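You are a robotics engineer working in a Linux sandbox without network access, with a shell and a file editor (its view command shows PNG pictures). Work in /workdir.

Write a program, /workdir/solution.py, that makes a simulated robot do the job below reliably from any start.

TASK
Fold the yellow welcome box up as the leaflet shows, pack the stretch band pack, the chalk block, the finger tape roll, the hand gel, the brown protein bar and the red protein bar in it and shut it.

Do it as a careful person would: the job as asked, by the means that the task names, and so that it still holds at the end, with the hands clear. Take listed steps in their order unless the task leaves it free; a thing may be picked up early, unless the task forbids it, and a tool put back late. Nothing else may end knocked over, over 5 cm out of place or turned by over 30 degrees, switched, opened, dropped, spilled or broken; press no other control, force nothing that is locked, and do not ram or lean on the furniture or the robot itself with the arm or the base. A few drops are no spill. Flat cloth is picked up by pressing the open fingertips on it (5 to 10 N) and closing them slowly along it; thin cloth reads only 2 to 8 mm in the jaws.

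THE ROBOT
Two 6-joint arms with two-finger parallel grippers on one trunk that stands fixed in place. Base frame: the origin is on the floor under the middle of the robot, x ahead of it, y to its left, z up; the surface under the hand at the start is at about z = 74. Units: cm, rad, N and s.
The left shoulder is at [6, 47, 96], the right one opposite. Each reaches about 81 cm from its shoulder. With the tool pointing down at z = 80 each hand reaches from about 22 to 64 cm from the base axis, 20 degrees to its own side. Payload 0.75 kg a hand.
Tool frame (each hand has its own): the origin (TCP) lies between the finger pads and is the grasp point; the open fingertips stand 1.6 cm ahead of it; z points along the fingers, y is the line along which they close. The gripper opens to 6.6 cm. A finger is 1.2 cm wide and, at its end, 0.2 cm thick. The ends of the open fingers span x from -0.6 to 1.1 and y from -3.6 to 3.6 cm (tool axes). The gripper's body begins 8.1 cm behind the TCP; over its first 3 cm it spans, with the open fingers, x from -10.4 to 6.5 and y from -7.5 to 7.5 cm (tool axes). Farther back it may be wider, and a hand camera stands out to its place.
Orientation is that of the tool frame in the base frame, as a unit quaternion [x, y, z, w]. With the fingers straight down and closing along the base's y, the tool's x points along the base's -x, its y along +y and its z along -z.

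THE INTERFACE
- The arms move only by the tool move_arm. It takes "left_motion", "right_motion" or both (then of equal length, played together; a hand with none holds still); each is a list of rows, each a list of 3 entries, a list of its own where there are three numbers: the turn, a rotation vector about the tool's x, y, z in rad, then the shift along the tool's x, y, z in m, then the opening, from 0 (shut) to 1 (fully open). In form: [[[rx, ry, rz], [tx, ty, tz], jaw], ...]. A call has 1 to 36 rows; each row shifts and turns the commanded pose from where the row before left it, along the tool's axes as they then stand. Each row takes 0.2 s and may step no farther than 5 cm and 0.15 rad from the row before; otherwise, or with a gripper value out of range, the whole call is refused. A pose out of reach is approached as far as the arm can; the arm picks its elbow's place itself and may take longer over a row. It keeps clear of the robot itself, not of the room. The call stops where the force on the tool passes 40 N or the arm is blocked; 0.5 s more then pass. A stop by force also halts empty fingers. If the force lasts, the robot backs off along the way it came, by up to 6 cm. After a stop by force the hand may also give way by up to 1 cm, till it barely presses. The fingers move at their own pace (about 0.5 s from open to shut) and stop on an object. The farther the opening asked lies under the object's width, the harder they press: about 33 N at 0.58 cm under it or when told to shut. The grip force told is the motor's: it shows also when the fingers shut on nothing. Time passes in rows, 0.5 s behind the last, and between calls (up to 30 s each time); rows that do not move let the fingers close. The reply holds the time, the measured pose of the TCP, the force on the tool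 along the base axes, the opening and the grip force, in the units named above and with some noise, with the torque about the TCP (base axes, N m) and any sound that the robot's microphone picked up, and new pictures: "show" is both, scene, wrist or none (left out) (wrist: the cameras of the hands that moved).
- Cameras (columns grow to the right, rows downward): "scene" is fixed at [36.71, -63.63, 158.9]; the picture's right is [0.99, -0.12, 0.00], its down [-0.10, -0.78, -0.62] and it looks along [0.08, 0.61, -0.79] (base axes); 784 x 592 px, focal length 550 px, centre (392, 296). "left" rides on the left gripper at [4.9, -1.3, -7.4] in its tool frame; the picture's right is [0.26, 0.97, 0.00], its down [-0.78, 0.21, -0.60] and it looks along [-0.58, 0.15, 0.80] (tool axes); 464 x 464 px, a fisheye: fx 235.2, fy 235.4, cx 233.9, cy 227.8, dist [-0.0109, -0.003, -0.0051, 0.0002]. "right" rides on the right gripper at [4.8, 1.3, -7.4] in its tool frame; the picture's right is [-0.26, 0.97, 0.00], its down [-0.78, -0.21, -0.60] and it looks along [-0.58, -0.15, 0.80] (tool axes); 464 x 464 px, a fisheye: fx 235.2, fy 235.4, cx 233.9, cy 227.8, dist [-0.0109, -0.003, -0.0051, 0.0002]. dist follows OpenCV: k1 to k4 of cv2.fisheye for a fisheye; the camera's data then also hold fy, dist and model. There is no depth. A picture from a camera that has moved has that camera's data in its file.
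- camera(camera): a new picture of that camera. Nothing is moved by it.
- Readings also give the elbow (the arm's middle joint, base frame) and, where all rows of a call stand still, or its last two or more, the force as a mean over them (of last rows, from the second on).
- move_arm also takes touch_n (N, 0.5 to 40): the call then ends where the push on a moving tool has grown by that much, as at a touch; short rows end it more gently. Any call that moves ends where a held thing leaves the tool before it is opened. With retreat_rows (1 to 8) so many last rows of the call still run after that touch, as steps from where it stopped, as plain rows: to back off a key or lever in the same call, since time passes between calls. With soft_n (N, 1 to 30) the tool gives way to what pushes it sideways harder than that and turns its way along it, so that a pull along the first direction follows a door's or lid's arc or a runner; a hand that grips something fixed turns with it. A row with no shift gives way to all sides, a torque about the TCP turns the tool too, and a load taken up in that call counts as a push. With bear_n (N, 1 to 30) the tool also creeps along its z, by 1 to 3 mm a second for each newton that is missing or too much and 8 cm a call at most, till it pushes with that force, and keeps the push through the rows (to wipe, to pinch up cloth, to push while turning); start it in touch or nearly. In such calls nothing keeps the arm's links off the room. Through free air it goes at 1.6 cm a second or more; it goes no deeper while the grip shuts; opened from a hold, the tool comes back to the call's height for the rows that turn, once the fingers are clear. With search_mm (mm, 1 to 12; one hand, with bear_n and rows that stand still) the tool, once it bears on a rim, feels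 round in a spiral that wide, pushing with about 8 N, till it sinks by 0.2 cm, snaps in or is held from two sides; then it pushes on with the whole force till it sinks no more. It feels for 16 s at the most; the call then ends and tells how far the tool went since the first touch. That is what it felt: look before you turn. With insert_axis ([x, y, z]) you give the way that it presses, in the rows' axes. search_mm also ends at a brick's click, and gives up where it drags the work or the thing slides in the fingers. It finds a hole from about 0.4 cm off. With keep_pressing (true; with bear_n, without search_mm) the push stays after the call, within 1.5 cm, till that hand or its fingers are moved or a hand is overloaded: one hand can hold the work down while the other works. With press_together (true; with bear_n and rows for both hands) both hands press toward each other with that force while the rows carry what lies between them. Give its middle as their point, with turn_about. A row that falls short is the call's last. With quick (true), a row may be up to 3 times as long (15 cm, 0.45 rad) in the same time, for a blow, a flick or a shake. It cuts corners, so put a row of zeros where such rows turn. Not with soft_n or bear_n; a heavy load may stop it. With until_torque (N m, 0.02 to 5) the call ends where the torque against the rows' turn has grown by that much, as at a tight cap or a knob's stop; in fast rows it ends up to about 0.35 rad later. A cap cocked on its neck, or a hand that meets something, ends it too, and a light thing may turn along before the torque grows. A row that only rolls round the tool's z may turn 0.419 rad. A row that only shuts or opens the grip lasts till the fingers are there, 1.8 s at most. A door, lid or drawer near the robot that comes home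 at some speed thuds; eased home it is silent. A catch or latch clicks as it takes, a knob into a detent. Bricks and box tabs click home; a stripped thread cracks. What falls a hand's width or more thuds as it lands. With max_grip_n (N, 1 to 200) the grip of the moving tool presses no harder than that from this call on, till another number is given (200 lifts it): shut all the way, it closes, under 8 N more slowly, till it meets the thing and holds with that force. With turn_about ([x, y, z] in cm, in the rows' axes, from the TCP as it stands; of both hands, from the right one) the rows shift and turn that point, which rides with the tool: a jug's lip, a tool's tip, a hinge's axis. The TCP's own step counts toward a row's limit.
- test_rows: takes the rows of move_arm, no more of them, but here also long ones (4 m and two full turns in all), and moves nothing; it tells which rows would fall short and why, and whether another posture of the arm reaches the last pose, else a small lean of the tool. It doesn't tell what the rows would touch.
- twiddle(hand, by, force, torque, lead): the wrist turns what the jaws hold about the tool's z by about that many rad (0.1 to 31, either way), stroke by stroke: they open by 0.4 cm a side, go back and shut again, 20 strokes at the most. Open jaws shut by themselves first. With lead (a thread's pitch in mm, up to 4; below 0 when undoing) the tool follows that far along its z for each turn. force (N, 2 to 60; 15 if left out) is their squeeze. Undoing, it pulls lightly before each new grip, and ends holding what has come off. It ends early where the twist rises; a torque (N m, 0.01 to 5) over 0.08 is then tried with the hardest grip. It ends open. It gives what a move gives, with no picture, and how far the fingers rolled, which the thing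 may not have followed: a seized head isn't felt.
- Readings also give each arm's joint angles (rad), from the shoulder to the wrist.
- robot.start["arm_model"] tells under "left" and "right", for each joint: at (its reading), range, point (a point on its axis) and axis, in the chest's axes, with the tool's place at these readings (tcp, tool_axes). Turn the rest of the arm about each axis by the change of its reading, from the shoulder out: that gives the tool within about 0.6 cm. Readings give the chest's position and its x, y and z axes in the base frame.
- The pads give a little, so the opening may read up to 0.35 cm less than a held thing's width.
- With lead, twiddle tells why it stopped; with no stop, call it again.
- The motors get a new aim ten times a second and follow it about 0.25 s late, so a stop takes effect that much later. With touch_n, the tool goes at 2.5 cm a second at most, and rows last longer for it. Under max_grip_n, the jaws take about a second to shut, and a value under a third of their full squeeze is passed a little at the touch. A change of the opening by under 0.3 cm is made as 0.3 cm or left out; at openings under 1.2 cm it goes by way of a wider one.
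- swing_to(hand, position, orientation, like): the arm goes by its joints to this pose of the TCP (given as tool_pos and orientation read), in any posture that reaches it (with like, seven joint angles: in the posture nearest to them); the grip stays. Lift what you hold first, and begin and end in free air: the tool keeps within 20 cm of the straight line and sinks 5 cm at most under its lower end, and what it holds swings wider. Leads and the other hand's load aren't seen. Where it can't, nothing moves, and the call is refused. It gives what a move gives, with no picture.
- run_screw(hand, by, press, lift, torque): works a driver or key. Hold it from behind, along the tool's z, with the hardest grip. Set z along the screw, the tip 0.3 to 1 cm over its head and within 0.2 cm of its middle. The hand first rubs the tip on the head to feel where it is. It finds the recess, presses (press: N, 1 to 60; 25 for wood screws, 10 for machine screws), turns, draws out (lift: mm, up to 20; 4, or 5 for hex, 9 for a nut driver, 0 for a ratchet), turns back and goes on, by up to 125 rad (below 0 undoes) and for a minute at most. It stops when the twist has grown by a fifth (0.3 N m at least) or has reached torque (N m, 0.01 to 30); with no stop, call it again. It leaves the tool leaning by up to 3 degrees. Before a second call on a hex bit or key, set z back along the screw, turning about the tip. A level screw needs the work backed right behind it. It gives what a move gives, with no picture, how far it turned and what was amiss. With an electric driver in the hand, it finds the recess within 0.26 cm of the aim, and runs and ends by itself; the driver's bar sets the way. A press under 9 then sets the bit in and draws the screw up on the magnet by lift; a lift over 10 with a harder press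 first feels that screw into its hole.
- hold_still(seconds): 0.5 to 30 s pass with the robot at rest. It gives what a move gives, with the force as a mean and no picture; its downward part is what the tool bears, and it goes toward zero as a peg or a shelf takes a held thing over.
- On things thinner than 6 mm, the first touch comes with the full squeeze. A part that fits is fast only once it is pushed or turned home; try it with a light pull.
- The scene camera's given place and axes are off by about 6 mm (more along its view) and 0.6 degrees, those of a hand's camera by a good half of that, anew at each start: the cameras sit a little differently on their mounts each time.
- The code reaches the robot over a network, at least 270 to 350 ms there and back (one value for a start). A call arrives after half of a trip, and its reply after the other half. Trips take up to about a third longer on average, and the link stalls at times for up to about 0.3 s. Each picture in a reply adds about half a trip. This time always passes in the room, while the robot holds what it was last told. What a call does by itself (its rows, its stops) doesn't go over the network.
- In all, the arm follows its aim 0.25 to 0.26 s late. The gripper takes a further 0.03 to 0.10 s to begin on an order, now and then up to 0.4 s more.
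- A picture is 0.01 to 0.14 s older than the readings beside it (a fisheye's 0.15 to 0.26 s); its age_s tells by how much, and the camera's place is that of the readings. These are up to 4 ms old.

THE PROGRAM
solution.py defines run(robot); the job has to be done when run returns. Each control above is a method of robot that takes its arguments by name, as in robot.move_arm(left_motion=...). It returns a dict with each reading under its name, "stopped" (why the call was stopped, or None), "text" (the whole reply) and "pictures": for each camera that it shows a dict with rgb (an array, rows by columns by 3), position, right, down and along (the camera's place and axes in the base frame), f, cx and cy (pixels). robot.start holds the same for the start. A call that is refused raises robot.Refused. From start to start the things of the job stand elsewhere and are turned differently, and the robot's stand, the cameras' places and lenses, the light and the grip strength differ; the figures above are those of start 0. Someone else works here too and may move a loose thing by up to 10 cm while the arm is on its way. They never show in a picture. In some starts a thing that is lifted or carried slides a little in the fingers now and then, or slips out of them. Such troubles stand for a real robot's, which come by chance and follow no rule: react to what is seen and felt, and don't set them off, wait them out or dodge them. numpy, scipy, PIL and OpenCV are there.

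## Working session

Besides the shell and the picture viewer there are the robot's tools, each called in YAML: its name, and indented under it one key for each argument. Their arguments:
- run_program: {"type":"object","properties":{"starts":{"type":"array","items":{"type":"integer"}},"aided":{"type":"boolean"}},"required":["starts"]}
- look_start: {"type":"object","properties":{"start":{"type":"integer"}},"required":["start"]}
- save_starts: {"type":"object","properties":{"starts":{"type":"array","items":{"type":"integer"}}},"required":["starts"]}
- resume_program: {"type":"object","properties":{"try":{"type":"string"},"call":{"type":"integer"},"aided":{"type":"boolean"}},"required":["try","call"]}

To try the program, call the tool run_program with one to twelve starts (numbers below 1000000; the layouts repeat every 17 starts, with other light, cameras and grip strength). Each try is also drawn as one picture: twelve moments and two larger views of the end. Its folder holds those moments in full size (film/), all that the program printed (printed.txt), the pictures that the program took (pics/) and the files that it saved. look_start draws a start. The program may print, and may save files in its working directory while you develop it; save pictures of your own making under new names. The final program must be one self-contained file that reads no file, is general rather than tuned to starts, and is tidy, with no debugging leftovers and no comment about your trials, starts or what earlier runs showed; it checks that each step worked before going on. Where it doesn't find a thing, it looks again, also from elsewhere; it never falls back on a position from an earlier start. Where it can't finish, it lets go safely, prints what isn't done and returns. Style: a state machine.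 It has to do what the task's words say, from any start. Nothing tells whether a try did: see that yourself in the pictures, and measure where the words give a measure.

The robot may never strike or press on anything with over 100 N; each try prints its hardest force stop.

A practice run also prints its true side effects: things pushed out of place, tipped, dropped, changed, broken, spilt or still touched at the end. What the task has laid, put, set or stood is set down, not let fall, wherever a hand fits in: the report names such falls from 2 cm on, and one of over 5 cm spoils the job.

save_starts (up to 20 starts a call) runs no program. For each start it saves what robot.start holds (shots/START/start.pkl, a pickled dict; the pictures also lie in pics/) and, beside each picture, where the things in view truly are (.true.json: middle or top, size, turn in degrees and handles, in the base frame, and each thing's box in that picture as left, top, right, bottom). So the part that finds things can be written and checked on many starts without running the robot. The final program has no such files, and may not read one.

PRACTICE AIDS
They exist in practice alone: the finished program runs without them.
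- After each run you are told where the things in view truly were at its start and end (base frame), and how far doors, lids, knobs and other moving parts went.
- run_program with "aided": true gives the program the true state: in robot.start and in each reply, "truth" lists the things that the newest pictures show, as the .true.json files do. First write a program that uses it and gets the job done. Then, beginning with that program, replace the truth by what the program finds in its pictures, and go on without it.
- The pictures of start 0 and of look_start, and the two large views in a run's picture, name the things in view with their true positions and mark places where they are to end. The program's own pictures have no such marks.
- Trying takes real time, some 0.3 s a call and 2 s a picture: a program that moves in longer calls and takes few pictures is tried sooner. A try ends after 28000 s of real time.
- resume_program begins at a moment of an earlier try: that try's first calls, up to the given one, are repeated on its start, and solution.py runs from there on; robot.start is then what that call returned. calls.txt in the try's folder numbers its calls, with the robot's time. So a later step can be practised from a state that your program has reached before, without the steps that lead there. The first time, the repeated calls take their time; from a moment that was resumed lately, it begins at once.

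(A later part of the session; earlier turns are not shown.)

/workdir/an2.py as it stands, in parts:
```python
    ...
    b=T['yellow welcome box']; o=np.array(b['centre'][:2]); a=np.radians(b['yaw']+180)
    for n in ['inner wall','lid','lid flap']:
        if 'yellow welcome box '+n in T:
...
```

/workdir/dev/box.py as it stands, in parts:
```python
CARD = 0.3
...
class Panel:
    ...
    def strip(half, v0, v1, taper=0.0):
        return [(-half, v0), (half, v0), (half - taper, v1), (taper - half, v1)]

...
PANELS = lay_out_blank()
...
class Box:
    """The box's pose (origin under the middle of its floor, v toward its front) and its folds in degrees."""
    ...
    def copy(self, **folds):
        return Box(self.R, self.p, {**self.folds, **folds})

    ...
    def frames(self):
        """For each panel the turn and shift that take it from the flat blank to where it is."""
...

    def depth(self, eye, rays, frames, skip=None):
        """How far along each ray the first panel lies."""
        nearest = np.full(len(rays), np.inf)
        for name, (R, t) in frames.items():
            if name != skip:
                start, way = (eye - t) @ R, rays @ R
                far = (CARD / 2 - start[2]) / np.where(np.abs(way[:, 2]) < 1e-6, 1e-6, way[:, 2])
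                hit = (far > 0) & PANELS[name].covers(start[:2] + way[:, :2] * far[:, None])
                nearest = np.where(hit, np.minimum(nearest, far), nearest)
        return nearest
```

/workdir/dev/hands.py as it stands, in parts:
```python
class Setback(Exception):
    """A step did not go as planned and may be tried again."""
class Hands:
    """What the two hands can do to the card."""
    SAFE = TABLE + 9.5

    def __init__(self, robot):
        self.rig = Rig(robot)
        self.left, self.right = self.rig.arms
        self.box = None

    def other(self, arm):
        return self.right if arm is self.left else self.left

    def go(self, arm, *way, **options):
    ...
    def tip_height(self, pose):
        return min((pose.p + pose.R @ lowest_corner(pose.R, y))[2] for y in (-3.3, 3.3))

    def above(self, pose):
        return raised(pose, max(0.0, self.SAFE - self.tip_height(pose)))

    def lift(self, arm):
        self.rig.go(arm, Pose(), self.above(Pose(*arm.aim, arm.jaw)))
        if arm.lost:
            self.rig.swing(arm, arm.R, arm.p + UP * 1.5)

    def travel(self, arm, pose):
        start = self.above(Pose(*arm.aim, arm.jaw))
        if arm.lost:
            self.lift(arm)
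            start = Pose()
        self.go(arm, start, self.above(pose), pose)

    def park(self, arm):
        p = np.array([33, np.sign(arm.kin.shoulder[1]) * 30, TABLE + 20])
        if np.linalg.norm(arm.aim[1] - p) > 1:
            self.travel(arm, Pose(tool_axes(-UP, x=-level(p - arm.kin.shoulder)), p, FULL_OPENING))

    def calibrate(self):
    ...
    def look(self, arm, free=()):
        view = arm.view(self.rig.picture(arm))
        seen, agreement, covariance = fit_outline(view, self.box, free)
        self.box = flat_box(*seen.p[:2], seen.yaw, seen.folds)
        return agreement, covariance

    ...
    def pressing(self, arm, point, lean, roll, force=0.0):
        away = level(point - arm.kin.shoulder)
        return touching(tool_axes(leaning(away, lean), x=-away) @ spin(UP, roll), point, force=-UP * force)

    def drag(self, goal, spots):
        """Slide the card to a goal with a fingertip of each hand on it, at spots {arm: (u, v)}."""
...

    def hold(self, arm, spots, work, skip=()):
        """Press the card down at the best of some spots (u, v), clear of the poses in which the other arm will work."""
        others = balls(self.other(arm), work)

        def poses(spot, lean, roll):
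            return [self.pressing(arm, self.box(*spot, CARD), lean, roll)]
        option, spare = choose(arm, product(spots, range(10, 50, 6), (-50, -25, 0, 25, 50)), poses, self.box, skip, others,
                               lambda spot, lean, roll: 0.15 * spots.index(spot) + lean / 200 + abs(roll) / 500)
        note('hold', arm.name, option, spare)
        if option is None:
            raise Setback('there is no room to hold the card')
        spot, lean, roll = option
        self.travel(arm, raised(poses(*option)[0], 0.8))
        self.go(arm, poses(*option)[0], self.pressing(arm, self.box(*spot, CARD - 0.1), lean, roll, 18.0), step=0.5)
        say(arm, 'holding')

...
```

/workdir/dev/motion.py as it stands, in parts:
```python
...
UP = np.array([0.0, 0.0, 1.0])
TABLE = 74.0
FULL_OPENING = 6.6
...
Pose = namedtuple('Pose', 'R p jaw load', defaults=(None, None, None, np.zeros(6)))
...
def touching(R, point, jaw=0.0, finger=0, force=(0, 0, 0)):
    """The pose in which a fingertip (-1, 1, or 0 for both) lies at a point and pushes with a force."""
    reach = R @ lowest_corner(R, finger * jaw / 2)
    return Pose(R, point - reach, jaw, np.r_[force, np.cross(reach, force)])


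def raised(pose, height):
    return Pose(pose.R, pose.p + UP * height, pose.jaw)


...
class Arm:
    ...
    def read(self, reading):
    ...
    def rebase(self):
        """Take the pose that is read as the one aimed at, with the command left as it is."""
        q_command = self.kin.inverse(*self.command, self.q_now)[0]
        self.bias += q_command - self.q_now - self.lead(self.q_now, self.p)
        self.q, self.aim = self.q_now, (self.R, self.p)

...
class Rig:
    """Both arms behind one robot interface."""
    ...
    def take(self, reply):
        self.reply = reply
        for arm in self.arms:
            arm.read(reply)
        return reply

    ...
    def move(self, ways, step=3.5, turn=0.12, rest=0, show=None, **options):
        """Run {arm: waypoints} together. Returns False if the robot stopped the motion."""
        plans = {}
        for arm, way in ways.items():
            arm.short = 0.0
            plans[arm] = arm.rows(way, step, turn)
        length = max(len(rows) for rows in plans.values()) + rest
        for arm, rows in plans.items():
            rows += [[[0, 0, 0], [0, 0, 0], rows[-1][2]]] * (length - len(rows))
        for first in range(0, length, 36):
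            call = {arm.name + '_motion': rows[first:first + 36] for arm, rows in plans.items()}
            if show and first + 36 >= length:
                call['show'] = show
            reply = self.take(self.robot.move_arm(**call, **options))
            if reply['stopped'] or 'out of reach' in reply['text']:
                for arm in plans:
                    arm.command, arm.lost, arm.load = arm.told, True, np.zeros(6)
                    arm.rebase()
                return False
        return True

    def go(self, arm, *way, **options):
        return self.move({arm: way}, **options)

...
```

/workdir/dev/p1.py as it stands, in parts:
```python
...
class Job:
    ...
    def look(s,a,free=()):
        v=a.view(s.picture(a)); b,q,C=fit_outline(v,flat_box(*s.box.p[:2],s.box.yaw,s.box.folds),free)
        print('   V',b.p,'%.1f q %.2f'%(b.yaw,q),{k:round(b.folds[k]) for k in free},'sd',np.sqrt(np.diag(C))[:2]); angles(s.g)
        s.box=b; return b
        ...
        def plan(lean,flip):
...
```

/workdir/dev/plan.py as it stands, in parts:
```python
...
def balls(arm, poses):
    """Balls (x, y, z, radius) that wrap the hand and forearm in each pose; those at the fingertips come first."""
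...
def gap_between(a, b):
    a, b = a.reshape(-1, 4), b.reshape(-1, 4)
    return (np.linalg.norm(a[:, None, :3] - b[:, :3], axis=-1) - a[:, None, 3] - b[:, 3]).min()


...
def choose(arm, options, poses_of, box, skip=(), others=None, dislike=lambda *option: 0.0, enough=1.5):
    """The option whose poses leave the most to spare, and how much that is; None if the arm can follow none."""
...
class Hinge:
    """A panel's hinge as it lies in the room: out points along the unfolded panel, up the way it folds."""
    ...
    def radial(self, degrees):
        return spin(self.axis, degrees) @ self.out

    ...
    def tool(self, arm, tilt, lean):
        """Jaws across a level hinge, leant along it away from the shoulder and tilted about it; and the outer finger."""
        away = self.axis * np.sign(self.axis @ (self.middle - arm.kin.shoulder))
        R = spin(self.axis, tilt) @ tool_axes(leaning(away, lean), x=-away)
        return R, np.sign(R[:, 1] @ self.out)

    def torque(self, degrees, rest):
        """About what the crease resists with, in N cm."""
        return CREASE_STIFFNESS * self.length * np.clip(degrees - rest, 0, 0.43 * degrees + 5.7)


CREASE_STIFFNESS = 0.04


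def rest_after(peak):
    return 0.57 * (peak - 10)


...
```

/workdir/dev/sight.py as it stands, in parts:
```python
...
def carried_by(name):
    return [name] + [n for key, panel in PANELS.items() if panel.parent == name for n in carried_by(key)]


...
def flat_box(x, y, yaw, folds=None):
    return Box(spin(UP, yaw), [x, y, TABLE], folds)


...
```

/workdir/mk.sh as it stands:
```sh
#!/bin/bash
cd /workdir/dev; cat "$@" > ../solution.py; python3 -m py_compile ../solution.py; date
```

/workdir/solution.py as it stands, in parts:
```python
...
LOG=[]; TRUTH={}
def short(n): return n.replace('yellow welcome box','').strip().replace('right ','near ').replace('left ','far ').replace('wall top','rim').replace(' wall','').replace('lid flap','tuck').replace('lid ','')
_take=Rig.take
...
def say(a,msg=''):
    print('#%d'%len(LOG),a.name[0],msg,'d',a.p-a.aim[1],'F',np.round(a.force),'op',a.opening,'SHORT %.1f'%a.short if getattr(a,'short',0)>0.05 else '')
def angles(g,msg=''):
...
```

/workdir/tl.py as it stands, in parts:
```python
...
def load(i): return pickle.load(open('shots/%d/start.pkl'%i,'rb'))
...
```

```bash
cd /workdir && cat runs/016_start0/printed.txt | cut -c1-260; ls runs/016_start0 runs/016_start0/pics | head -120; cat mont.py crop.py vl.py
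```

```text
   V [43.36 -4.82] -12.9 q 0.70 {} sd [0.17 0.07] [0.4]   T  ([43.7, -4.8, 74.2], -13.0, 0) {}
   V [43.14 -5.14] -16.1 q 0.83 {} sd [0.1  0.06] [0.2]   T  ([43.4, -5.1, 74.2], -16.0, 0) {}
#36 pinch right far side (5, 10) 1.43
   V [43.15 -5.43] -16.5 q 0.99 {} sd [0.08 0.18] [0.2]   T  ([43.4, -5.1, 74.2], -16.0, 0) {}
#42 r pinned, tilt error 0.42 d [-0.13  0.29 -0.02] F [ 7.  4. 16.] op 6.58 
#43 r nipped G 5.3 d [-0.19  0.03 -0.  ] F [11.  6.  8.] op 6.31 
#44 r top G 0.1 d [-0.73  0.1  -0.17] F [-2.  0. 18.] op 5.11 
#45 sweep right far side (3, 20, 35) 1.53
#46 hold left ((-4, -3), 40, 25) 1.55
#48 l holding d [-0.1   0.1   0.09] F [ 3. -4. 19.] op 0.0 
   V [42.72 -6.  ] -17.2 q 0.99 {'far side': 3} sd [0.11 0.34] [0.3 3.1]   T  ([43.1, -5.4, 74.1], -17.0, 0) {'far side': 2}
#51 r sweep load [-3.68  1.14  0.37] d [ 0.14 -0.28 -0.35] F [16.  4. -5.] op 6.6 
   T  ([43.0, -5.4, 74.1], -17.0, 0) {'far side': 28}
#52 r sweep load [-4.53  1.4   1.21] d [-0.1  -0.12  0.01] F [12.  1. -3.] op 6.6 
   T  ([43.0, -5.4, 74.1], -17.0, 0) {'far side': 76}
#53 r sweep load [-6.09  1.88 -3.37] d [-1.24  0.57 -0.56] F [11.  2. -3.] op 6.6 
   T  ([43.0, -5.4, 74.1], -17.0, 0) {'far side': 133}
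#54 r sweep load [-3.11  0.96 -8.95] d [-1.84  0.08 -1.43] F [2. 1. 2.] op 6.6 
   T  ([43.0, -5.4, 74.1], -17.0, 0) {'far side': 66}
   V [43.24 -6.14] -17.4 q 0.95 {'far side': 68} sd [0.29 0.32] [0.3 4.3]   T  ([43.0, -5.4, 74.1], -17.0, 0) {'far side': 62}
#58 pinch left near side (5, 40) 1.04
   V [41.83 -5.3 ] -18.4 q 0.93 {} sd [0.32 0.93] [0.5]   T  ([42.4, -4.4, 74.1], -17.0, 0) {}
#63 l pinned, tilt error 0.25 d [-0.18  0.01  0.11] F [-2.  4. 22.] op 6.54 
#64 l nipped G 9.2 d [-0.15 -0.02  0.11] F [-3.  4. 21.] op 5.86 
#65 l top G 2.3 d [-0.28  0.11  0.03] F [-8.  9. 26.] op 5.3 
#66 sweep left near side (3, 20, 35) 1.54
#67 hold right ((6, 1), 46, 0) 1.54
#69 r holding d [-0.31  0.28  0.07] F [ 2.  3. 17.] op 0.0 
   V [42.46 -5.62] -18.8 q 0.82 {'near side': 10} sd [0.61 0.86] [ 1.3 17. ]   T  ([42.7, -4.7, 74.1], -17.0, 0) {'far side': 62, 'near side': 19}
#72 l sweep load [ 3.41 -1.16  0.73] d [ 0.02  0.08 -0.25] F [-4.  0. -7.] op 6.6 
   T  ([42.7, -4.7, 74.1], -17.0, 0) {'near side': 49, 'far side': 62}
#73 l sweep load [ 6.15 -2.1   0.59] d [0.75 0.2  0.3 ] F [-9.  5.  1.] op 6.6 
   T  ([42.7, -4.7, 74.1], -17.0, 0) {'near side': 98, 'far side': 62}
#74 l sweep load [ 7.21 -2.46 -4.84] d [1.29 0.65 0.13] F [-10.   6.   4.] op 6.6 
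   T  ([42.7, -4.7, 74.1], -17.0, 0) {'far side': 62, 'near side': 135}
#75 l sweep load [  3.73  -1.27 -10.82] d [0.75 0.58 1.05] F [-12.  15.  25.] op 6.6 
   T  ([43.0, -4.9, 74.1], -17.0, 0) {'near side': 151, 'far side': 62, 'near front ear': -37}
   V [42.32 -5.25] -17.9 q 0.70 {'near side': 85} sd [0.23 0.6 ] [1.  1.7]   T  ([43.0, -4.9, 74.1], -17.0, 0) {'far side': 62, 'near side': 82, 'near front ear': -34}
   V [41.98 -5.7 ] -18.4 q 0.92 {} sd [0.12 0.32] [0.6]   T  ([42.4, -5.6, 74.1], -17.0, 0) {'near side': 82, 'near front ear': -33, 'near back ear': -34}
runs/016_start0:
calls.txt
film
film.png
log.pkl
pics
printed.txt
solution.py

runs/016_start0/pics:
000_left.json
000_left.png
000_right.json
000_right.png
000_scene.json
000_scene.png
009_left.json
009_left.png
011_left.json
011_left.png
015_left.json
015_left.png
018_left.json
018_left.png
022_right.json
022_right.png
025_right.json
025_right.png
028_right.json
028_right.png
031_right.json
031_right.png
039_right.json
039_right.png
047_right.json
047_right.png
051_right.json
051_right.png
066_right.json
066_right.png
068_right.json
068_right.png
069_right.json
069_right.png
071_right.json
071_right.png
072_right.json
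072_right.png
076_right.json
076_right.png
080_left.json
080_left.png
092_left.json
092_left.png
095_left.json
095_left.png
096_left.json
096_left.png
097_left.json
097_left.png
098_left.json
098_left.png
102_left.json
102_left.png
104_left.json
104_left.png
import sys,cv2,numpy as np,glob,os
def mont(files,cols,out='v/a.png',w=None,gam=1.0):
    ims=[]
    for f in files:
        im=cv2.imread(f)
        if w: im=cv2.resize(im,(w,int(im.shape[0]*w/im.shape[1])),interpolation=cv2.INTER_AREA)
        im=(255*(im/255.)**gam).astype(np.uint8)
        cv2.putText(im,os.path.basename(f)[:-4],(4,14),0,0.5,(255,255,255),1)
        ims.append(im)
    H=max(i.shape[0] for i in ims); W=max(i.shape[1] for i in ims)
    ims=[np.pad(i,((0,H-i.shape[0]),(0,W-i.shape[1]),(0,0))) for i in ims]
    while len(ims)%cols: ims.append(np.zeros_like(ims[0]))
    cv2.imwrite(out,np.vstack([np.hstack(ims[k:k+cols]) for k in range(0,len(ims),cols)]))
if __name__=='__main__':
    d=sorted(glob.glob('runs/%s*'%sys.argv[1]))[-1]; cols=int(sys.argv[2]); w=int(sys.argv[3]) or None
    fs=[]
    for a in sys.argv[4:]:
        fs+=sorted(glob.glob(d+'/'+(a if '/' in a else 'pics/'+a)+'*.png'))
    mont(fs,cols,w=w,gam=0.8)
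import sys,cv2,numpy as np,glob,os
d=sorted(glob.glob('runs/%s*'%sys.argv[1]))[-1]; cam=sys.argv[2]; x0,y0,x1,y1=map(int,sys.argv[3].split(',')); s=float(sys.argv[4]); cols=int(sys.argv[5])
fs=sorted(glob.glob(d+'/pics/*_%s.png'%cam)); ims=[]
for i in sys.argv[6].split(','):
    f=fs[int(i)]; im=cv2.resize(cv2.imread(f)[y0:y1,x0:x1],None,fx=s,fy=s,interpolation=cv2.INTER_CUBIC)
    im=(255*(im/255.)**0.8).astype(np.uint8); cv2.putText(im,os.path.basename(f)[:-4],(4,14),0,0.5,(255,255,255),1); ims.append(im)
while len(ims)%cols: ims.append(np.zeros_like(ims[0]))
cv2.imwrite('v/a.png',np.vstack([np.hstack(ims[k:k+cols]) for k in range(0,len(ims),cols)]))
import pickle,glob,time
for f in ('motion','box','sight'): exec(open('/workdir/dev/%s.py'%f).read())
np.set_printoptions(precision=2,suppress=True,linewidth=200)
def true_box(T,folds=None):
    b=[t for t in T if t['name']=='yellow welcome box'][0]
    return Box(spin(UP,b['yaw']+180),[*b['centre'][:2],74.0],folds)
def draw(view,box,col=(255,0,0),im=None,s=1):
    im=cv2.resize(view.rgb,None,fx=s,fy=s,interpolation=cv2.INTER_CUBIC) if im is None else im
    for p in outline_in(view,box)[1]: cv2.circle(im,tuple(int(round((c+.5)*s-.5)) for c in p),1,col,-1)
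    return im
def grid(ims,cols,out='/workdir/v/a.png'):
    ims=list(ims)
    while len(ims)%cols: ims.append(np.zeros_like(ims[0]))
    cv2.imwrite(out,np.vstack([np.hstack(ims[k:k+cols]) for k in range(0,len(ims),cols)])[...,::-1])
```

View /workdir/start0/pics/000_scene.png

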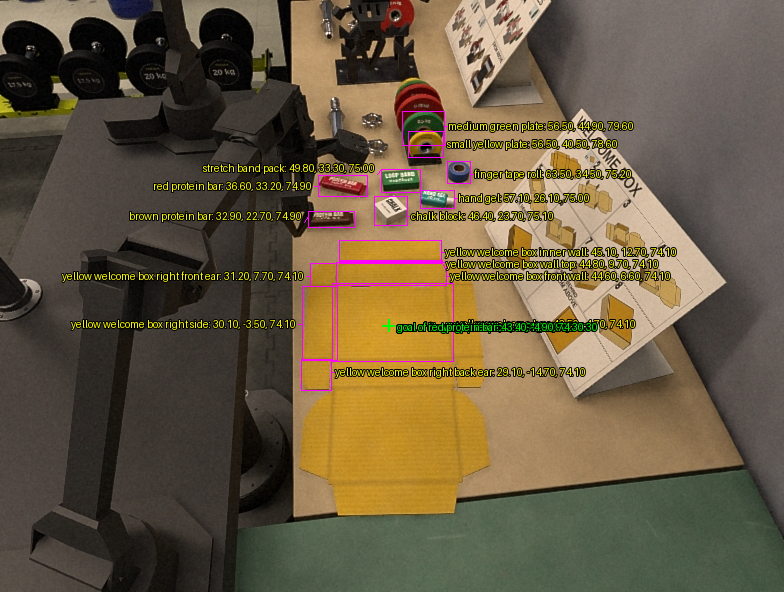

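```bash
cd /workdir && python3 mont.py 016 4 400 092_left 095_left 096_left 097_left 098_left 102_left 104_left 076_right; cat runs/016_start0/calls.txt | tail -30 | cut -c1-150
```

```text
50 121.1 s move_arm
51 123.8 s move_arm
52 126.6 s move_arm
53 129.2 s move_arm
54 131.9 s move_arm
55 133.3 s move_arm
56 134.4 s move_arm
57 137.5 s move_arm
58 140.6 s move_arm
59 141.7 s move_arm
60 143.3 s move_arm
61 144.4 s move_arm
62 146.3 s move_arm
63 148.2 s move_arm
64 150.8 s move_arm
65 153.1 s move_arm
66 156.9 s move_arm
67 160.5 s move_arm
68 162.6 s move_arm
69 163.7 s move_arm
70 165.4 s move_arm
71 167.8 s move_arm
72 170.1 s move_arm
73 171.9 s move_arm
74 173.8 s move_arm
75 176.5 s move_arm
76 178.1 s move_arm
77 179.2 s move_arm
78 183.2 s move_arm
79 184.2 s move_arm
```

View /workdir/v/a.png

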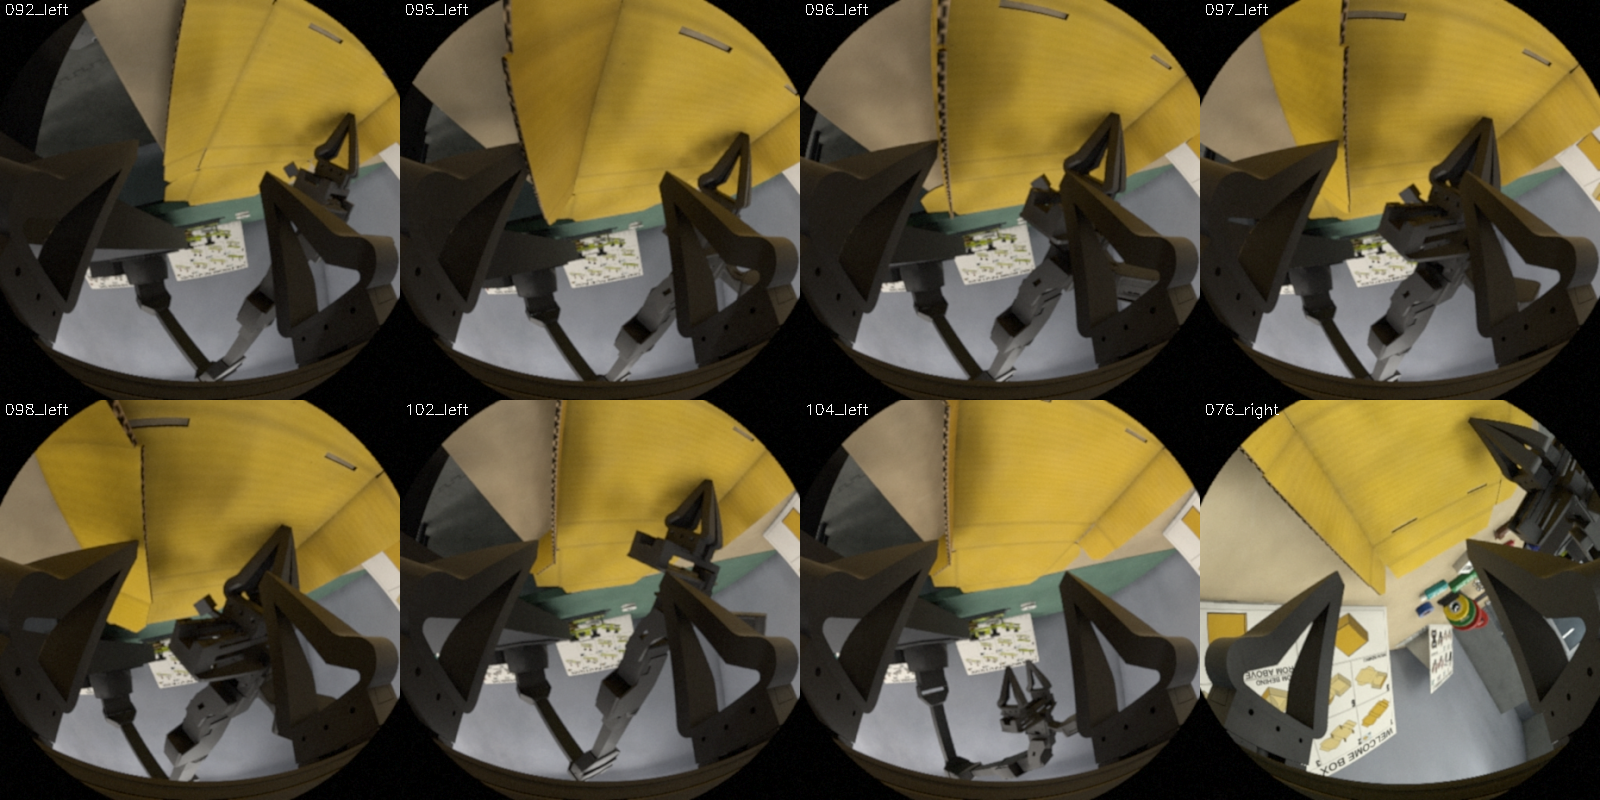

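```bash
cd /workdir && cat > dev/dbg.py <<'EOF'

import pickle, copy
np.set_printoptions(precision=2, suppress=True, linewidth=200)
LOG=[]; TRUTH={}; MARKS={}; BASE=[0]
def short(n): return n.replace('yellow welcome box','').strip().replace('right ','near ').replace('left ','far ').replace('wall top','rim').replace(' wall','').replace('lid flap','tuck').replace('lid ','')
def N(): return '#%d'%(BASE[0]+len(LOG))
_take=Rig.take
def _t(self,reply):
    if reply is not self.reply:
        LOG.append(dict(reply,aim={a.name:a.aim for a in self.arms},cmd={a.name:a.command for a in self.arms},cal={a.name:(a.offset,a.camera_shift,a.camera_turn) for a in self.arms}))
        if 'truth' in reply: TRUTH.update({short(t['name']):t for t in reply['truth']})
        if reply['stopped']: print(N(),'STOP',reply['stopped'][:120])
        for l in reply['text'].split('\n'):
            if 'sound' in l or 'heard' in l or 'out of reach' in l: print(N(),l[-110:])
    return _take(self,reply)
Rig.take=_t
def dump(g):
    pickle.dump([g.robot.start]+LOG,open('log.pkl','wb')); pickle.dump(MARKS,open('marks.pkl','wb'))
def mark(h,name):
    MARKS[name]=copy.deepcopy(dict(call=BASE[0]+len(LOG),truth=TRUTH,box=(h.box.R,h.box.p,h.box.folds),
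        extra={k:v for k,v in h.__dict__.items() if k not in('rig','left','right','box')},
        arms=[({k:v for k,v in a.__dict__.items() if k!='kin'},a.kin.__dict__) for a in h.rig.arms]))
    print('MARK',name,N())
def restore(robot,m,cls=None):
    h=object.__new__(cls or Hands); g=h.rig=object.__new__(Rig); g.robot=robot; g.reply=robot.start; arms=[]
    for d,k in m['arms']:
        a=object.__new__(Arm); a.__dict__.update(d); a.kin=object.__new__(Kinematics); a.kin.__dict__.update(k); arms.append(a)
    g.arms=tuple(arms); g.left,g.right=h.left,h.right=arms; h.box=Box(*m['box']); h.__dict__.update(m['extra']); TRUTH.update(m['truth']); BASE[0]=m['call']
    return h
def from_log(robot,run,i,call):
    log=pickle.load(open('/workdir/runs/%s/log.pkl'%run,'rb')); live=robot.start
    class Fake: start=log[0]
    h=Hands(Fake); g=h.rig; g.robot=robot; g.reply=live
    for e in log[:i+1]:
        if 'truth' in e: TRUTH.update({short(t['name']):t for t in e['truth']})
        if 'box' in e: h.box=flat_box(*e['box'][0][:2],e['box'][1],e['box'][2])
    for a in g.arms:
        a.offset,a.camera_shift,a.camera_turn=log[i]['cal'][a.name]; a.read(live); a.command=log[i]['cmd'][a.name]; a.lost=False; a.jaw=6.6 if a.opening>6 else a.opening; a.rebase()
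    BASE[0]=call
    return h
def say(a,msg=''):
    print(N(),a.name[0],msg,'d',a.p-a.aim[1],'F',np.round(a.force),'op',a.opening,'SHORT %.1f'%a.short if getattr(a,'short',0)>0.05 else '')
def angles(g,msg=''):
    t={short(t['name']):t for t in g.reply.get('truth',[])}; b=t.get('')
    print('   T',msg,b and '%.1f %.1f %.0f/%d'%(*b['centre'][:2],(b['yaw']+360)%360-180,b['tilt']),' '.join('%s=%.0f'%(''.join(w[0] for w in k.split()) if ' ' in k else k,v['now']) for k,v in sorted(t.items()) if 'now' in v and abs(v['now'])>0.7))
def true_box(T=None):
    T=TRUTH if T is None else {short(t['name']):t for t in T}; b=T['']
    return flat_box(*b['centre'][:2],b['yaw']+180,{k:T[k]['now'] if k in T and 'now' in T[k] else 0.0 for k in PANELS})
def note(*a): print(N(),*[np.round(x,2) if isinstance(x,float) else x for x in a])
def peek(h,msg='',arm=None):
    h.rig.go(arm or h.left,Pose(load=(arm or h.left).load),show='both'); angles(h.rig,msg)
_look=Hands.look
def _l(s,a,free=()):
    q,C=_look(s,a,free); b=s.box
    print('   V',b.p[:2],'%.1f q %.2f'%(b.yaw,q),{k:round(b.folds[k]) for k in free},'sd',np.sqrt(np.diag(C))[:2],np.round(np.degrees(np.sqrt(np.diag(C))[5:]),1),end=''); angles(s.rig)
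    LOG[-1]['box']=(b.p,b.yaw,dict(b.folds))
    if USE_TRUE_FOLDS:
        for k in b.folds:
            if k in TRUTH and 'now' in TRUTH[k]: b.folds[k]=TRUTH[k]['now']
    return q,C
Hands.look=_l
USE_TRUE_FOLDS=True
EOF
cat > dev/e7.py <<'EOF'
def run(robot):
    h=from_log(robot,'016_start0',53,52); g=h.rig; L,R=g.arms
    try:
        peek(h,'at peak',R)
        g.take(robot.hold_still(seconds=20))
        peek(h,'after 20 s',R)
        hinge=Hinge(h.box,'far side'); p0=R.aim[1]
        for k,d in enumerate((2,4,6,8)):
            h.go(R,Pose(p=p0+hinge.out*d+UP*[1.0,1.5,1.5,1.5][k]),step=0.5,show='wrist'); angles(g,'back %d'%d)
        g.take(robot.hold_still(seconds=20))
        peek(h,'after 20 s',R)
    finally: dump(g)
EOF
./mk.sh motion.py box.py sight.py plan.py hands.py dbg.py e7.py; python3 - <<'EOF'
import pickle
log=pickle.load(open('/workdir/runs/016_start0/log.pkl','rb'))
for i in (52,53,54): print(i,log[i]['time_s'])
print([t for t in log[53]['truth'] if 'side' in t['name']])
print([ (t['name'],{k:v for k,v in t.items() if k not in('name',)}) for t in log[75]['truth'] if 'ear' in t['name']])
EOF
```

```text
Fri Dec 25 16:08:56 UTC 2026
52 123.8
53 126.6
54 129.2
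[{'name': 'yellow welcome box inside', 'top': [43.0, -5.6, 74.3], 'size': [18.6, 13.6], 'yaw': 163.0}, {'name': 'yellow welcome box left side', 'centre': [51.4, -8.0, 76.2], 'moves': 'turns', 'axis': [-0.29, -0.96, 0.0], 'pivot': [53.2, -8.5, 74.1], 'now': 133.1, 'shut_open': [90.0, 0.0]}, {'name': 'yellow welcome box right side', 'centre': [30.2, -1.5, 74.2], 'moves': 'turns', 'axis': [0.29, 0.96, 0.0], 'pivot': [32.8, -2.3, 74.1], 'now': 0.1, 'shut_open': [90.0, 0.0]}]
[('yellow welcome box right front ear', {'centre': [37.4, 8.0, 77.0], 'handles': [[37.0, 10.0, 78.0]], 'moves': 'turns', 'axis': [-0.83, 0.26, -0.49], 'pivot': [37.6, 5.4, 75.5], 'now': -37.1, 'shut_open': [90.0, 0.0]}), ('yellow welcome box left back ear', {'centre': [51.0, -19.2, 76.6], 'handles': [[49.9, -21.2, 75.6]], 'moves': 'turns', 'axis': [-0.45, 0.14, -0.88], 'pivot': [51.9, -16.4, 76.6], 'now': -0.1, 'shut_open': [90.0, 0.0]}), ('yellow welcome box left front ear', {'centre': [57.7, 2.3, 76.6], 'handles': [[57.9, 4.6, 75.6]], 'moves': 'turns', 'axis': [0.45, -0.14, 0.88], 'pivot': [56.9, -0.5, 76.6], 'now': -0.1, 'shut_open': [90.0, 0.0]})]
```

resume_program:
  try: "016_start0"
  call: 52
  aided: true

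```text
start 0: the program ran to its end; ended at 181 s after 9 calls; force stops 0; side effects: wb box is still touched; picture: runs/017_start0/film.png
truly, at the start (base frame, cm): yellow welcome box middle [43.5, -4.7, 74.1], turned 175.0 degrees; stretch band pack middle [49.8, 33.3, 75.0], turned 0.0 degrees; yellow welcome box inside top [43.4, -4.9, 74.3], turned 175.0 degrees; chalk block middle [46.4, 23.7, 75.1], turned -64.0 degrees; finger tape roll middle [63.5, 34.5, 75.2], turned -74.0 degrees; hand gel middle [57.1, 26.1, 75.0], turned -20.0 degrees; brown protein bar middle [32.9, 22.7, 74.9], turned -3.0 degrees; red protein bar middle [36.6, 33.2, 74.9], turned -24.0 degrees; yellow welcome box right side middle [30.1, -3.5, 74.1], turned to 0.0 degrees (shut 90.0, open 0.0); yellow welcome box right front ear middle [31.2, 7.7, 74.1], turned to -0.0 degrees (shut 90.0, open 0.0); yellow welcome box right back ear middle [29.1, -14.7, 74.1], turned to 0.0 degrees (shut 90.0, open 0.0); yellow welcome box front wall middle [44.6, 6.6, 74.1], turned to -0.0 degrees (shut 90.0, open 0.0); yellow welcome box wall top middle [44.8, 9.7, 74.1], turned to -0.0 degrees (shut 90.0, open 0.0); small yellow plate middle [56.5, 40.5, 78.6], turned 0.0 degrees; medium green plate middle [56.5, 44.9, 79.6], turned 0.0 degrees; yellow welcome box inner wall middle [45.1, 12.7, 74.1], turned to -0.0 degrees (shut 90.0, open 0.0)
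truly, at the end (base frame, cm): yellow welcome box middle [43.0, -5.4, 74.1], turned 163.0 degrees; stretch band pack middle [49.8, 33.3, 75.0], turned 0.0 degrees; yellow welcome box inside top [42.9, -5.6, 74.3], turned 163.0 degrees; chalk block middle [46.4, 23.7, 75.1], turned -64.0 degrees; finger tape roll middle [63.5, 34.5, 75.2], turned -74.0 degrees; hand gel middle [57.1, 26.1, 75.0], turned -20.0 degrees; brown protein bar middle [32.9, 22.7, 74.9], turned -3.0 degrees; red protein bar middle [36.6, 33.2, 74.9], turned -24.0 degrees; yellow welcome box left side middle [54.2, -8.9, 76.7], turned to 65.9 degrees (shut 90.0, open 0.0); yellow welcome box right side middle [30.2, -1.4, 74.2], turned to 0.1 degrees (shut 90.0, open 0.0); yellow welcome box back wall middle [39.6, -16.3, 74.1], turned to 0.1 degrees (shut 90.0, open 0.0); yellow welcome box left back ear middle [50.9, -19.6, 76.7], turned to -0.1 degrees (shut 90.0, open 0.0); yellow welcome box front wall middle [46.4, 5.5, 74.2], turned to 0.1 degrees (shut 90.0, open 0.0); yellow welcome box left front ear middle [57.6, 1.9, 76.7], turned to -0.1 degrees (shut 90.0, open 0.0); yellow welcome box right front ear middle [33.5, 9.3, 74.2], turned to 0.0 degrees (shut 90.0, open 0.0); yellow welcome box wall top middle [47.3, 8.5, 74.2], turned to 0.1 degrees (shut 90.0, open 0.0)
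truly, parts that move: yellow welcome box right side turns from 90 (shut) to 0 (open) degrees: 0 at the start, 0 to 0.1 on the way, 0.1 at the end; yellow welcome box right front ear turns from 90 (shut) to 0 (open) degrees: -0 at the start, -0 to -0 on the way, 0 at the end; yellow welcome box right back ear turns from 90 (shut) to 0 (open) degrees: 0 at the start, 0 to 0.1 on the way, 0.1 at the end; yellow welcome box front wall turns from 90 (shut) to 0 (open) degrees: -0 at the start, -0 to 0.2 on the way, 0.1 at the end; yellow welcome box wall top turns from 90 (shut) to 0 (open) degrees: -0 at the start, -0 to 0.1 on the way, 0.1 at the end; yellow welcome box inner wall turns from 90 (shut) to 0 (open) degrees: -0 at the start, -0 to -0 on the way, -0 at the end; yellow welcome box right lid wing turns from 90 (shut) to 0 (open) degrees: 0 at the start, 0 to 0.1 on the way, 0.1 at the end; yellow welcome box lid turns from 90 (shut) to 0 (open) degrees: 0 at the start, -0.1 to 0 on the way, -0 at the end
   T at peak 43.0 -5.4 -17/0 fs=66
   T after 20 s 43.0 -5.4 -17/0 fs=66
   T back 2 43.0 -5.4 -17/0 fs=66
   T back 4 43.0 -5.4 -17/0 fs=66
   T back 6 43.0 -5.4 -17/0 fs=66
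   T back 8 43.0 -5.4 -17/0 fs=66
   T after 20 s 43.0 -5.4 -17/0 fs=66
```

```bash
cd /workdir && cp dev/hands.py dev/hands_old1.py && python3 - <<'EOF'
import re
s=open('dev/plan.py').read()
s=s.replace('''        return CREASE_STIFFNESS * self.length * np.clip(degrees - rest, 0, 0.43 * degrees + 5.7)


CREASE_STIFFNESS = 0.04
''','''        return CREASE_TORQUE * self.length * np.clip((degrees - rest) / (18 + 0.6 * max(rest, 0)), 0, 1)


CREASE_TORQUE = 1.1
''')
s+='''

FINGER_TIP = np.array([[-0.1, 0.0, 1.6], [0.95, 0.0, 1.6], [0.95, 0.2, 1.6], [-0.1, 0.2, 1.6]])
FINGER_TAPER = np.array([[-0.3, 0.0, -1], [0.14, 0.0, -1], [0.14, 0.5, -1], [-0.3, 0.5, -1]])


def against(R, jaw, finger, point, push, edgeward, depth, force):
    """The pose in which a finger, with its tip so deep inside a panel's free edge, pushes on the panel at a point."""
    mirror = np.array([1, finger, 1])
    corners = ((FINGER_TIP + [0, jaw / 2, 0]) * mirror) @ R.T
    taper = (FINGER_TAPER * mirror) @ R.T
    tip = corners.mean(0)
    hull = np.vstack([corners, corners + taper * (depth / (taper @ edgeward).clip(0.6))[:, None]])
    lead = ((hull - tip) @ push).max()
    return Pose(R, point - push * lead - tip, jaw, np.r_[force, np.cross(tip, force)])
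'''
open('dev/plan.py','w').write(s)
s=open('dev/hands.py').read()
s=s[:s.index('    def hold(self')]
s=s.replace('''    SAFE = TABLE + 9.5

''','''
''')
s=s.replace('''        self.box = None
''','''        self.box = None
        self.holder = None
''')
s=s.replace('''max(0.0, self.SAFE - self.tip_height(pose))''','''max(0.0, max(TABLE + 9.5, self.box.top() + 2.5) - self.tip_height(pose))''')
s=s.replace('''    def lift(self, arm):
        self.rig.go(arm, Pose(), self.above(Pose(*arm.aim, arm.jaw)))
''','''    def lift(self, arm):
        if arm is self.holder:
            self.holder = None
        self.rig.go(arm, Pose(), self.above(Pose(*arm.aim, arm.jaw)))
''')
s=s.replace('''        if arm.lost:
            self.lift(arm)
''','''        if arm.lost or arm is self.holder:
            self.lift(arm)
''')
s+='''    def hold(self, arm, spots, work):
        """Press the card down at the best of some spots (u, v), clear of the poses in which the other arm will work."""
        others = balls(self.other(arm), work + [self.above(pose) for pose in work])
        if self.holder is arm and gap_between(balls(arm, [Pose(*arm.aim, arm.jaw)]), others) > 1.5 \\
                and min(np.linalg.norm((self.box(*spot) - arm.p)[:2]) for spot in spots) < 2.5:
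            return

        def poses(spot, lean, roll):
            return [self.pressing(arm, self.box(*spot, CARD), lean, roll)]
        option, spare = choose(arm, product(spots, range(10, 50, 6), (-50, -25, 0, 25, 50)), poses, self.box, (), others,
                               lambda spot, lean, roll: 0.15 * spots.index(spot) + lean / 200 + abs(roll) / 500)
        note('hold', arm.name, option, spare)
        if option is None:
            raise Setback('there is no room to hold the card')
        spot, lean, roll = option
        self.travel(arm, raised(poses(*option)[0], 0.8))
        self.go(arm, poses(*option)[0], self.pressing(arm, self.box(*spot, CARD - 0.1), lean, roll, 22.0), step=0.5)
        self.holder = arm

    def prepare(self, arm, name, options, poses, dislike, spots, skip):
        """Choose how to work on a panel, bring the hand above the start and let the other hand hold the card."""
        option, spare = choose(arm, options, lambda *o: poses(*o, count=5), self.box, skip, dislike=dislike)
        note(name, arm.name, option, spare)
        if option is None:
            raise Setback(f'the {name} is out of reach')
        way = poses(*option, count=6)
        self.travel(arm, self.above(way[0]))
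        self.hold(self.other(arm), spots, way)
        return option

    def trace(self, arm, way, msg, n=4, **options):
        for k in range(0, len(way), n):
            self.go(arm, *way[k:k + n], show='both' if VERBOSE else None, **options)
            if VERBOSE:
                say(arm, msg); angles(self.rig)

    def sweep_poses(self, arm, name, peak, along, tilt, lean, width, count):
        """Poses in which the outer finger's pad meets a flap's edge, lifts it and takes it over to a peak angle."""
        hinge, rest = Hinge(self.box, name), self.box.folds[name]
        R, outer = hinge.tool(arm, -tilt, lean)
        flush = 88 - tilt
        first = np.clip(width * np.sin(np.radians(min(rest, 90))) - 0.3, 0.1, 1.7)
        poses = []
        for angle in rest + (peak - rest) * np.linspace(0, 1, count) ** 1.3:
            depth = max(first, np.interp(angle, (30, flush), (0.1, 1.7)))
            tip = hinge.point(along, width, angle, CARD / 2 * min(angle / 45, 1)) - hinge.radial(max(angle, flush)) * depth
            push = hinge.radial(angle + 90) * hinge.torque(angle, rest) / (width - depth * (angle > flush))
            poses.append(touching(R, tip, FULL_OPENING, outer, push - hinge.radial(angle) * np.interp(angle, (15, 60), (5, 0))))
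        start = poses[0].p + hinge.out * 1.1
        if rest > 6:
            return [Pose(R, start, FULL_OPENING)] + poses
        feel = np.r_[-UP * 3, 0, 0, 0]
        drop = self.tip_height(poses[0]) - TABLE
        return [Pose(R, start - UP * drop, FULL_OPENING, feel),
                Pose(R, poses[0].p - UP * drop, FULL_OPENING, feel + poses[0].load * 1.3)] + poses

    def fold_flap(self, arm, name, alongs, spots, peak, width=None):
        """Fold a flap about its level hinge to a peak angle, from which it springs back part of the way."""
        def poses(along, tilt, lean, count):
            return self.sweep_poses(arm, name, peak, along, tilt, lean, width or PANELS[name].width, count)
        option = self.prepare(arm, name, product(alongs, (12, 17, 22), range(0, 46, 5)), poses,
                              lambda along, tilt, lean: 0.1 * alongs.index(along) + abs(tilt - 22) / 30 + lean / 100,
                              spots, carried_by(name))
        self.look(arm)
        way = poses(*option, count=16)
        self.go(arm, raised(way[0], 0.7))
        self.trace(arm, way, 'sweep', step=0.7)
        self.box.folds[name] = max(self.box.folds[name], rest_after(peak))
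        back = poses(*option, count=5)[:1:-1]
        self.go(arm, *[raised(pose, 0.3) for pose in back], step=1.5)
        self.lift(arm)

    def ear_poses(self, name, peak, R, count):
        """Poses in which the inner finger takes an ear round its upright hinge; the outer finger stays outside the wall."""
        side = PANELS[name].parent
        standing = self.box.folds[side]
        outward = Hinge(self.box, side).out
        finger = -np.sign(R[:, 1] @ outward)
        poses = []
        for angle in np.linspace(min(self.box.folds[name], 0) - 28, peak, count):
            giving = (max(90 - standing, 0)) * np.cos(np.radians(np.clip(angle, 0, 90))) * np.clip(angle / 20 + 0.5, 0, 1)
            box = self.box.copy(**{side: standing + giving})
            hinge, edgeward = Hinge(box, name), Hinge(box, side).radial(standing + giving)
            point = hinge.point(0, 3.5, angle, CARD / 2) + edgeward * 0.8
            push = hinge.radial(angle + 90)
            jaw = (hinge.middle - point) @ outward + (2.0 if angle < 100 else np.interp(angle, (100, 165), (2.0, 0.2))) if peak > 130 else 0
            poses.append(against(R, float(np.clip(jaw, 0, FULL_OPENING)), finger, point, push, edgeward, 1.8,
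                                 push * hinge.torque(angle, 0) / 3.5 * (angle < 140)))
        return poses

    def fold_ear(self, arm, name, spots, peak):
        def poses(lean, tilt, count):
            return self.ear_poses(name, peak, Hinge(self.box, PANELS[name].parent).tool(arm, tilt, lean)[0], count)
        tilts = (0,) if peak > 130 else range(-30, 31, 10)
        option = self.prepare(arm, name, product(range(0, 41, 5), tilts), poses, lambda lean, tilt: (lean + abs(tilt)) / 100,
                              spots, carried_by(PANELS[name].parent))
        self.look(arm)
        way = poses(*option, count=16)
        self.go(arm, way[0])
        self.trace(arm, way[1:], 'ear', n=5, step=1.0)
        self.box.folds[name] = rest_after(peak)
        back = [pose for pose, angle in zip(way, np.linspace(-28, peak, 16)) if angle > rest_after(peak) - 12]
        self.go(arm, *[raised(pose, 0) for pose in back[::-1]], step=1.5)
        self.lift(arm)

    def roll_poses(self, arm, along, lean, count):
        """Poses in which the inner finger stands the front wall up and rolls the inner wall over, the outer one behind the wall."""
        front = Hinge(self.box, 'front')
        rest = self.box.folds['front']
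        poses = []
        for total in np.linspace(rest - 12, 268, count):
            box = self.box.copy(front=min(total, 91), rim=np.clip(total - 91, 0, 90), inner=max(total - 181, 0))
            hinge, angle = Hinge(box, 'inner'), box.folds['inner']
            R, outer = front.tool(arm, -np.interp(total, (45, 110), (30, 0)), lean)
            point, push = hinge.point(along, 3.7, angle, CARD / 2), hinge.radial(angle + 90)
            span = (front.middle - point) @ front.out + np.interp(total, (170, 215, 268), (1.5, 0.2, 0.1))
            force = -front.out * np.interp(total, (rest, 91, 110, 150, 190), (0, 3, 4, 2, 0)) \\
                - UP * np.interp(total, (91, 120, 180, 240, 268), (0, 6, 6, 7, 3))
            poses.append(against(R, float(np.clip(span, 0, FULL_OPENING)), -outer, point, push, hinge.radial(angle), 1.6 * (total < 130), force))
        return poses

    def roll_front(self, arm, spots):
        def poses(along, lean, count):
            return self.roll_poses(arm, along, lean, count)
        option = self.prepare(arm, 'roll', product((0, -2, 2), range(0, 31, 5)), poses, lambda along, lean: abs(along) / 10 + lean / 100,
                              spots, carried_by('front'))
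        self.look(arm)
        way = poses(*option, count=25)
        self.go(arm, way[0])
        self.trace(arm, way[1:], 'roll', n=3, step=0.9)
        self.go(arm, Pose(jaw=0.0), rest=4, show='both')
        say(arm, 'squeezed'); angles(self.rig)
        self.go(arm, Pose(jaw=3.0), rest=2, show='both')
        say(arm, 'opened'); angles(self.rig)
        self.box.folds.update({name: 90.0 for name in ('front', 'rim', 'inner', 'near side', 'far side', 'near front ear', 'far front ear')})
        self.lift(arm)
'''
open('dev/hands.py','w').write(s)
s=open('dev/box.py').read()
s=s.replace('''    def depth(self, eye''','''    def top(self):
        return max((PANELS[name].outline @ R[2, :2]).max() + t[2] for name, (R, t) in self.frames().items())

    def depth(self, eye''')
open('dev/box.py','w').write(s)
s=open('dev/dbg.py').read()
s=s.replace("extra={k:v for k,v in h.__dict__.items() if k not in('rig','left','right','box')}","holder=h.holder and h.holder.name,extra={k:v for k,v in h.__dict__.items() if k not in('rig','left','right','box','holder')}")
s=s.replace("BASE[0]=m['call']\n","BASE[0]=m['call']\n    h.holder=m['holder'] and getattr(h,m['holder'])\n")
s+='''VERBOSE=True
def resume(robot,run,name): return restore(robot,pickle.load(open('/workdir/runs/%s/marks.pkl'%run,'rb'))[name])
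'''
open('dev/dbg.py','w').write(s)
EOF
cat > dev/e8.py <<'EOF'
def place(h,x,y,yaw,spots):
    for k in range(3):
        if np.linalg.norm(h.box.p[:2]-[x,y])<1.2 and abs(h.box.yaw-yaw)<4: break
        h.drag(flat_box(x,y,yaw,h.box.folds),spots); h.look(h.right)
RH=[(3,-5),(1,-5),(4,-3),(5,-5)]
def run(robot):
    h=Hands(robot); g=h.rig; L,R=g.arms; h.box=true_box(robot.start['truth'])
    try:
        h.calibrate()
        place(h,42.5,-5,-18,{L:(-3,12),R:(0,-22)})
        h.park(L); mark(h,'placed')
        h.fold_flap(R,'far side',[3,5,0],[(-4,3),(-6,3),(-4,5),(-6,5)],140); h.look(R); mark(h,'far')
        h.fold_flap(L,'near side',[3,5,0],RH,140); h.look(L); mark(h,'near')
        h.fold_ear(L,'near front ear',RH,115); h.look(L)
        h.fold_ear(L,'far front ear',RH,115); h.look(L); mark(h,'ears')
    finally: dump(g)
EOF
./mk.sh motion.py box.py sight.py plan.py hands.py dbg.py e8.py
```

```text
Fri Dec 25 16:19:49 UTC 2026
```

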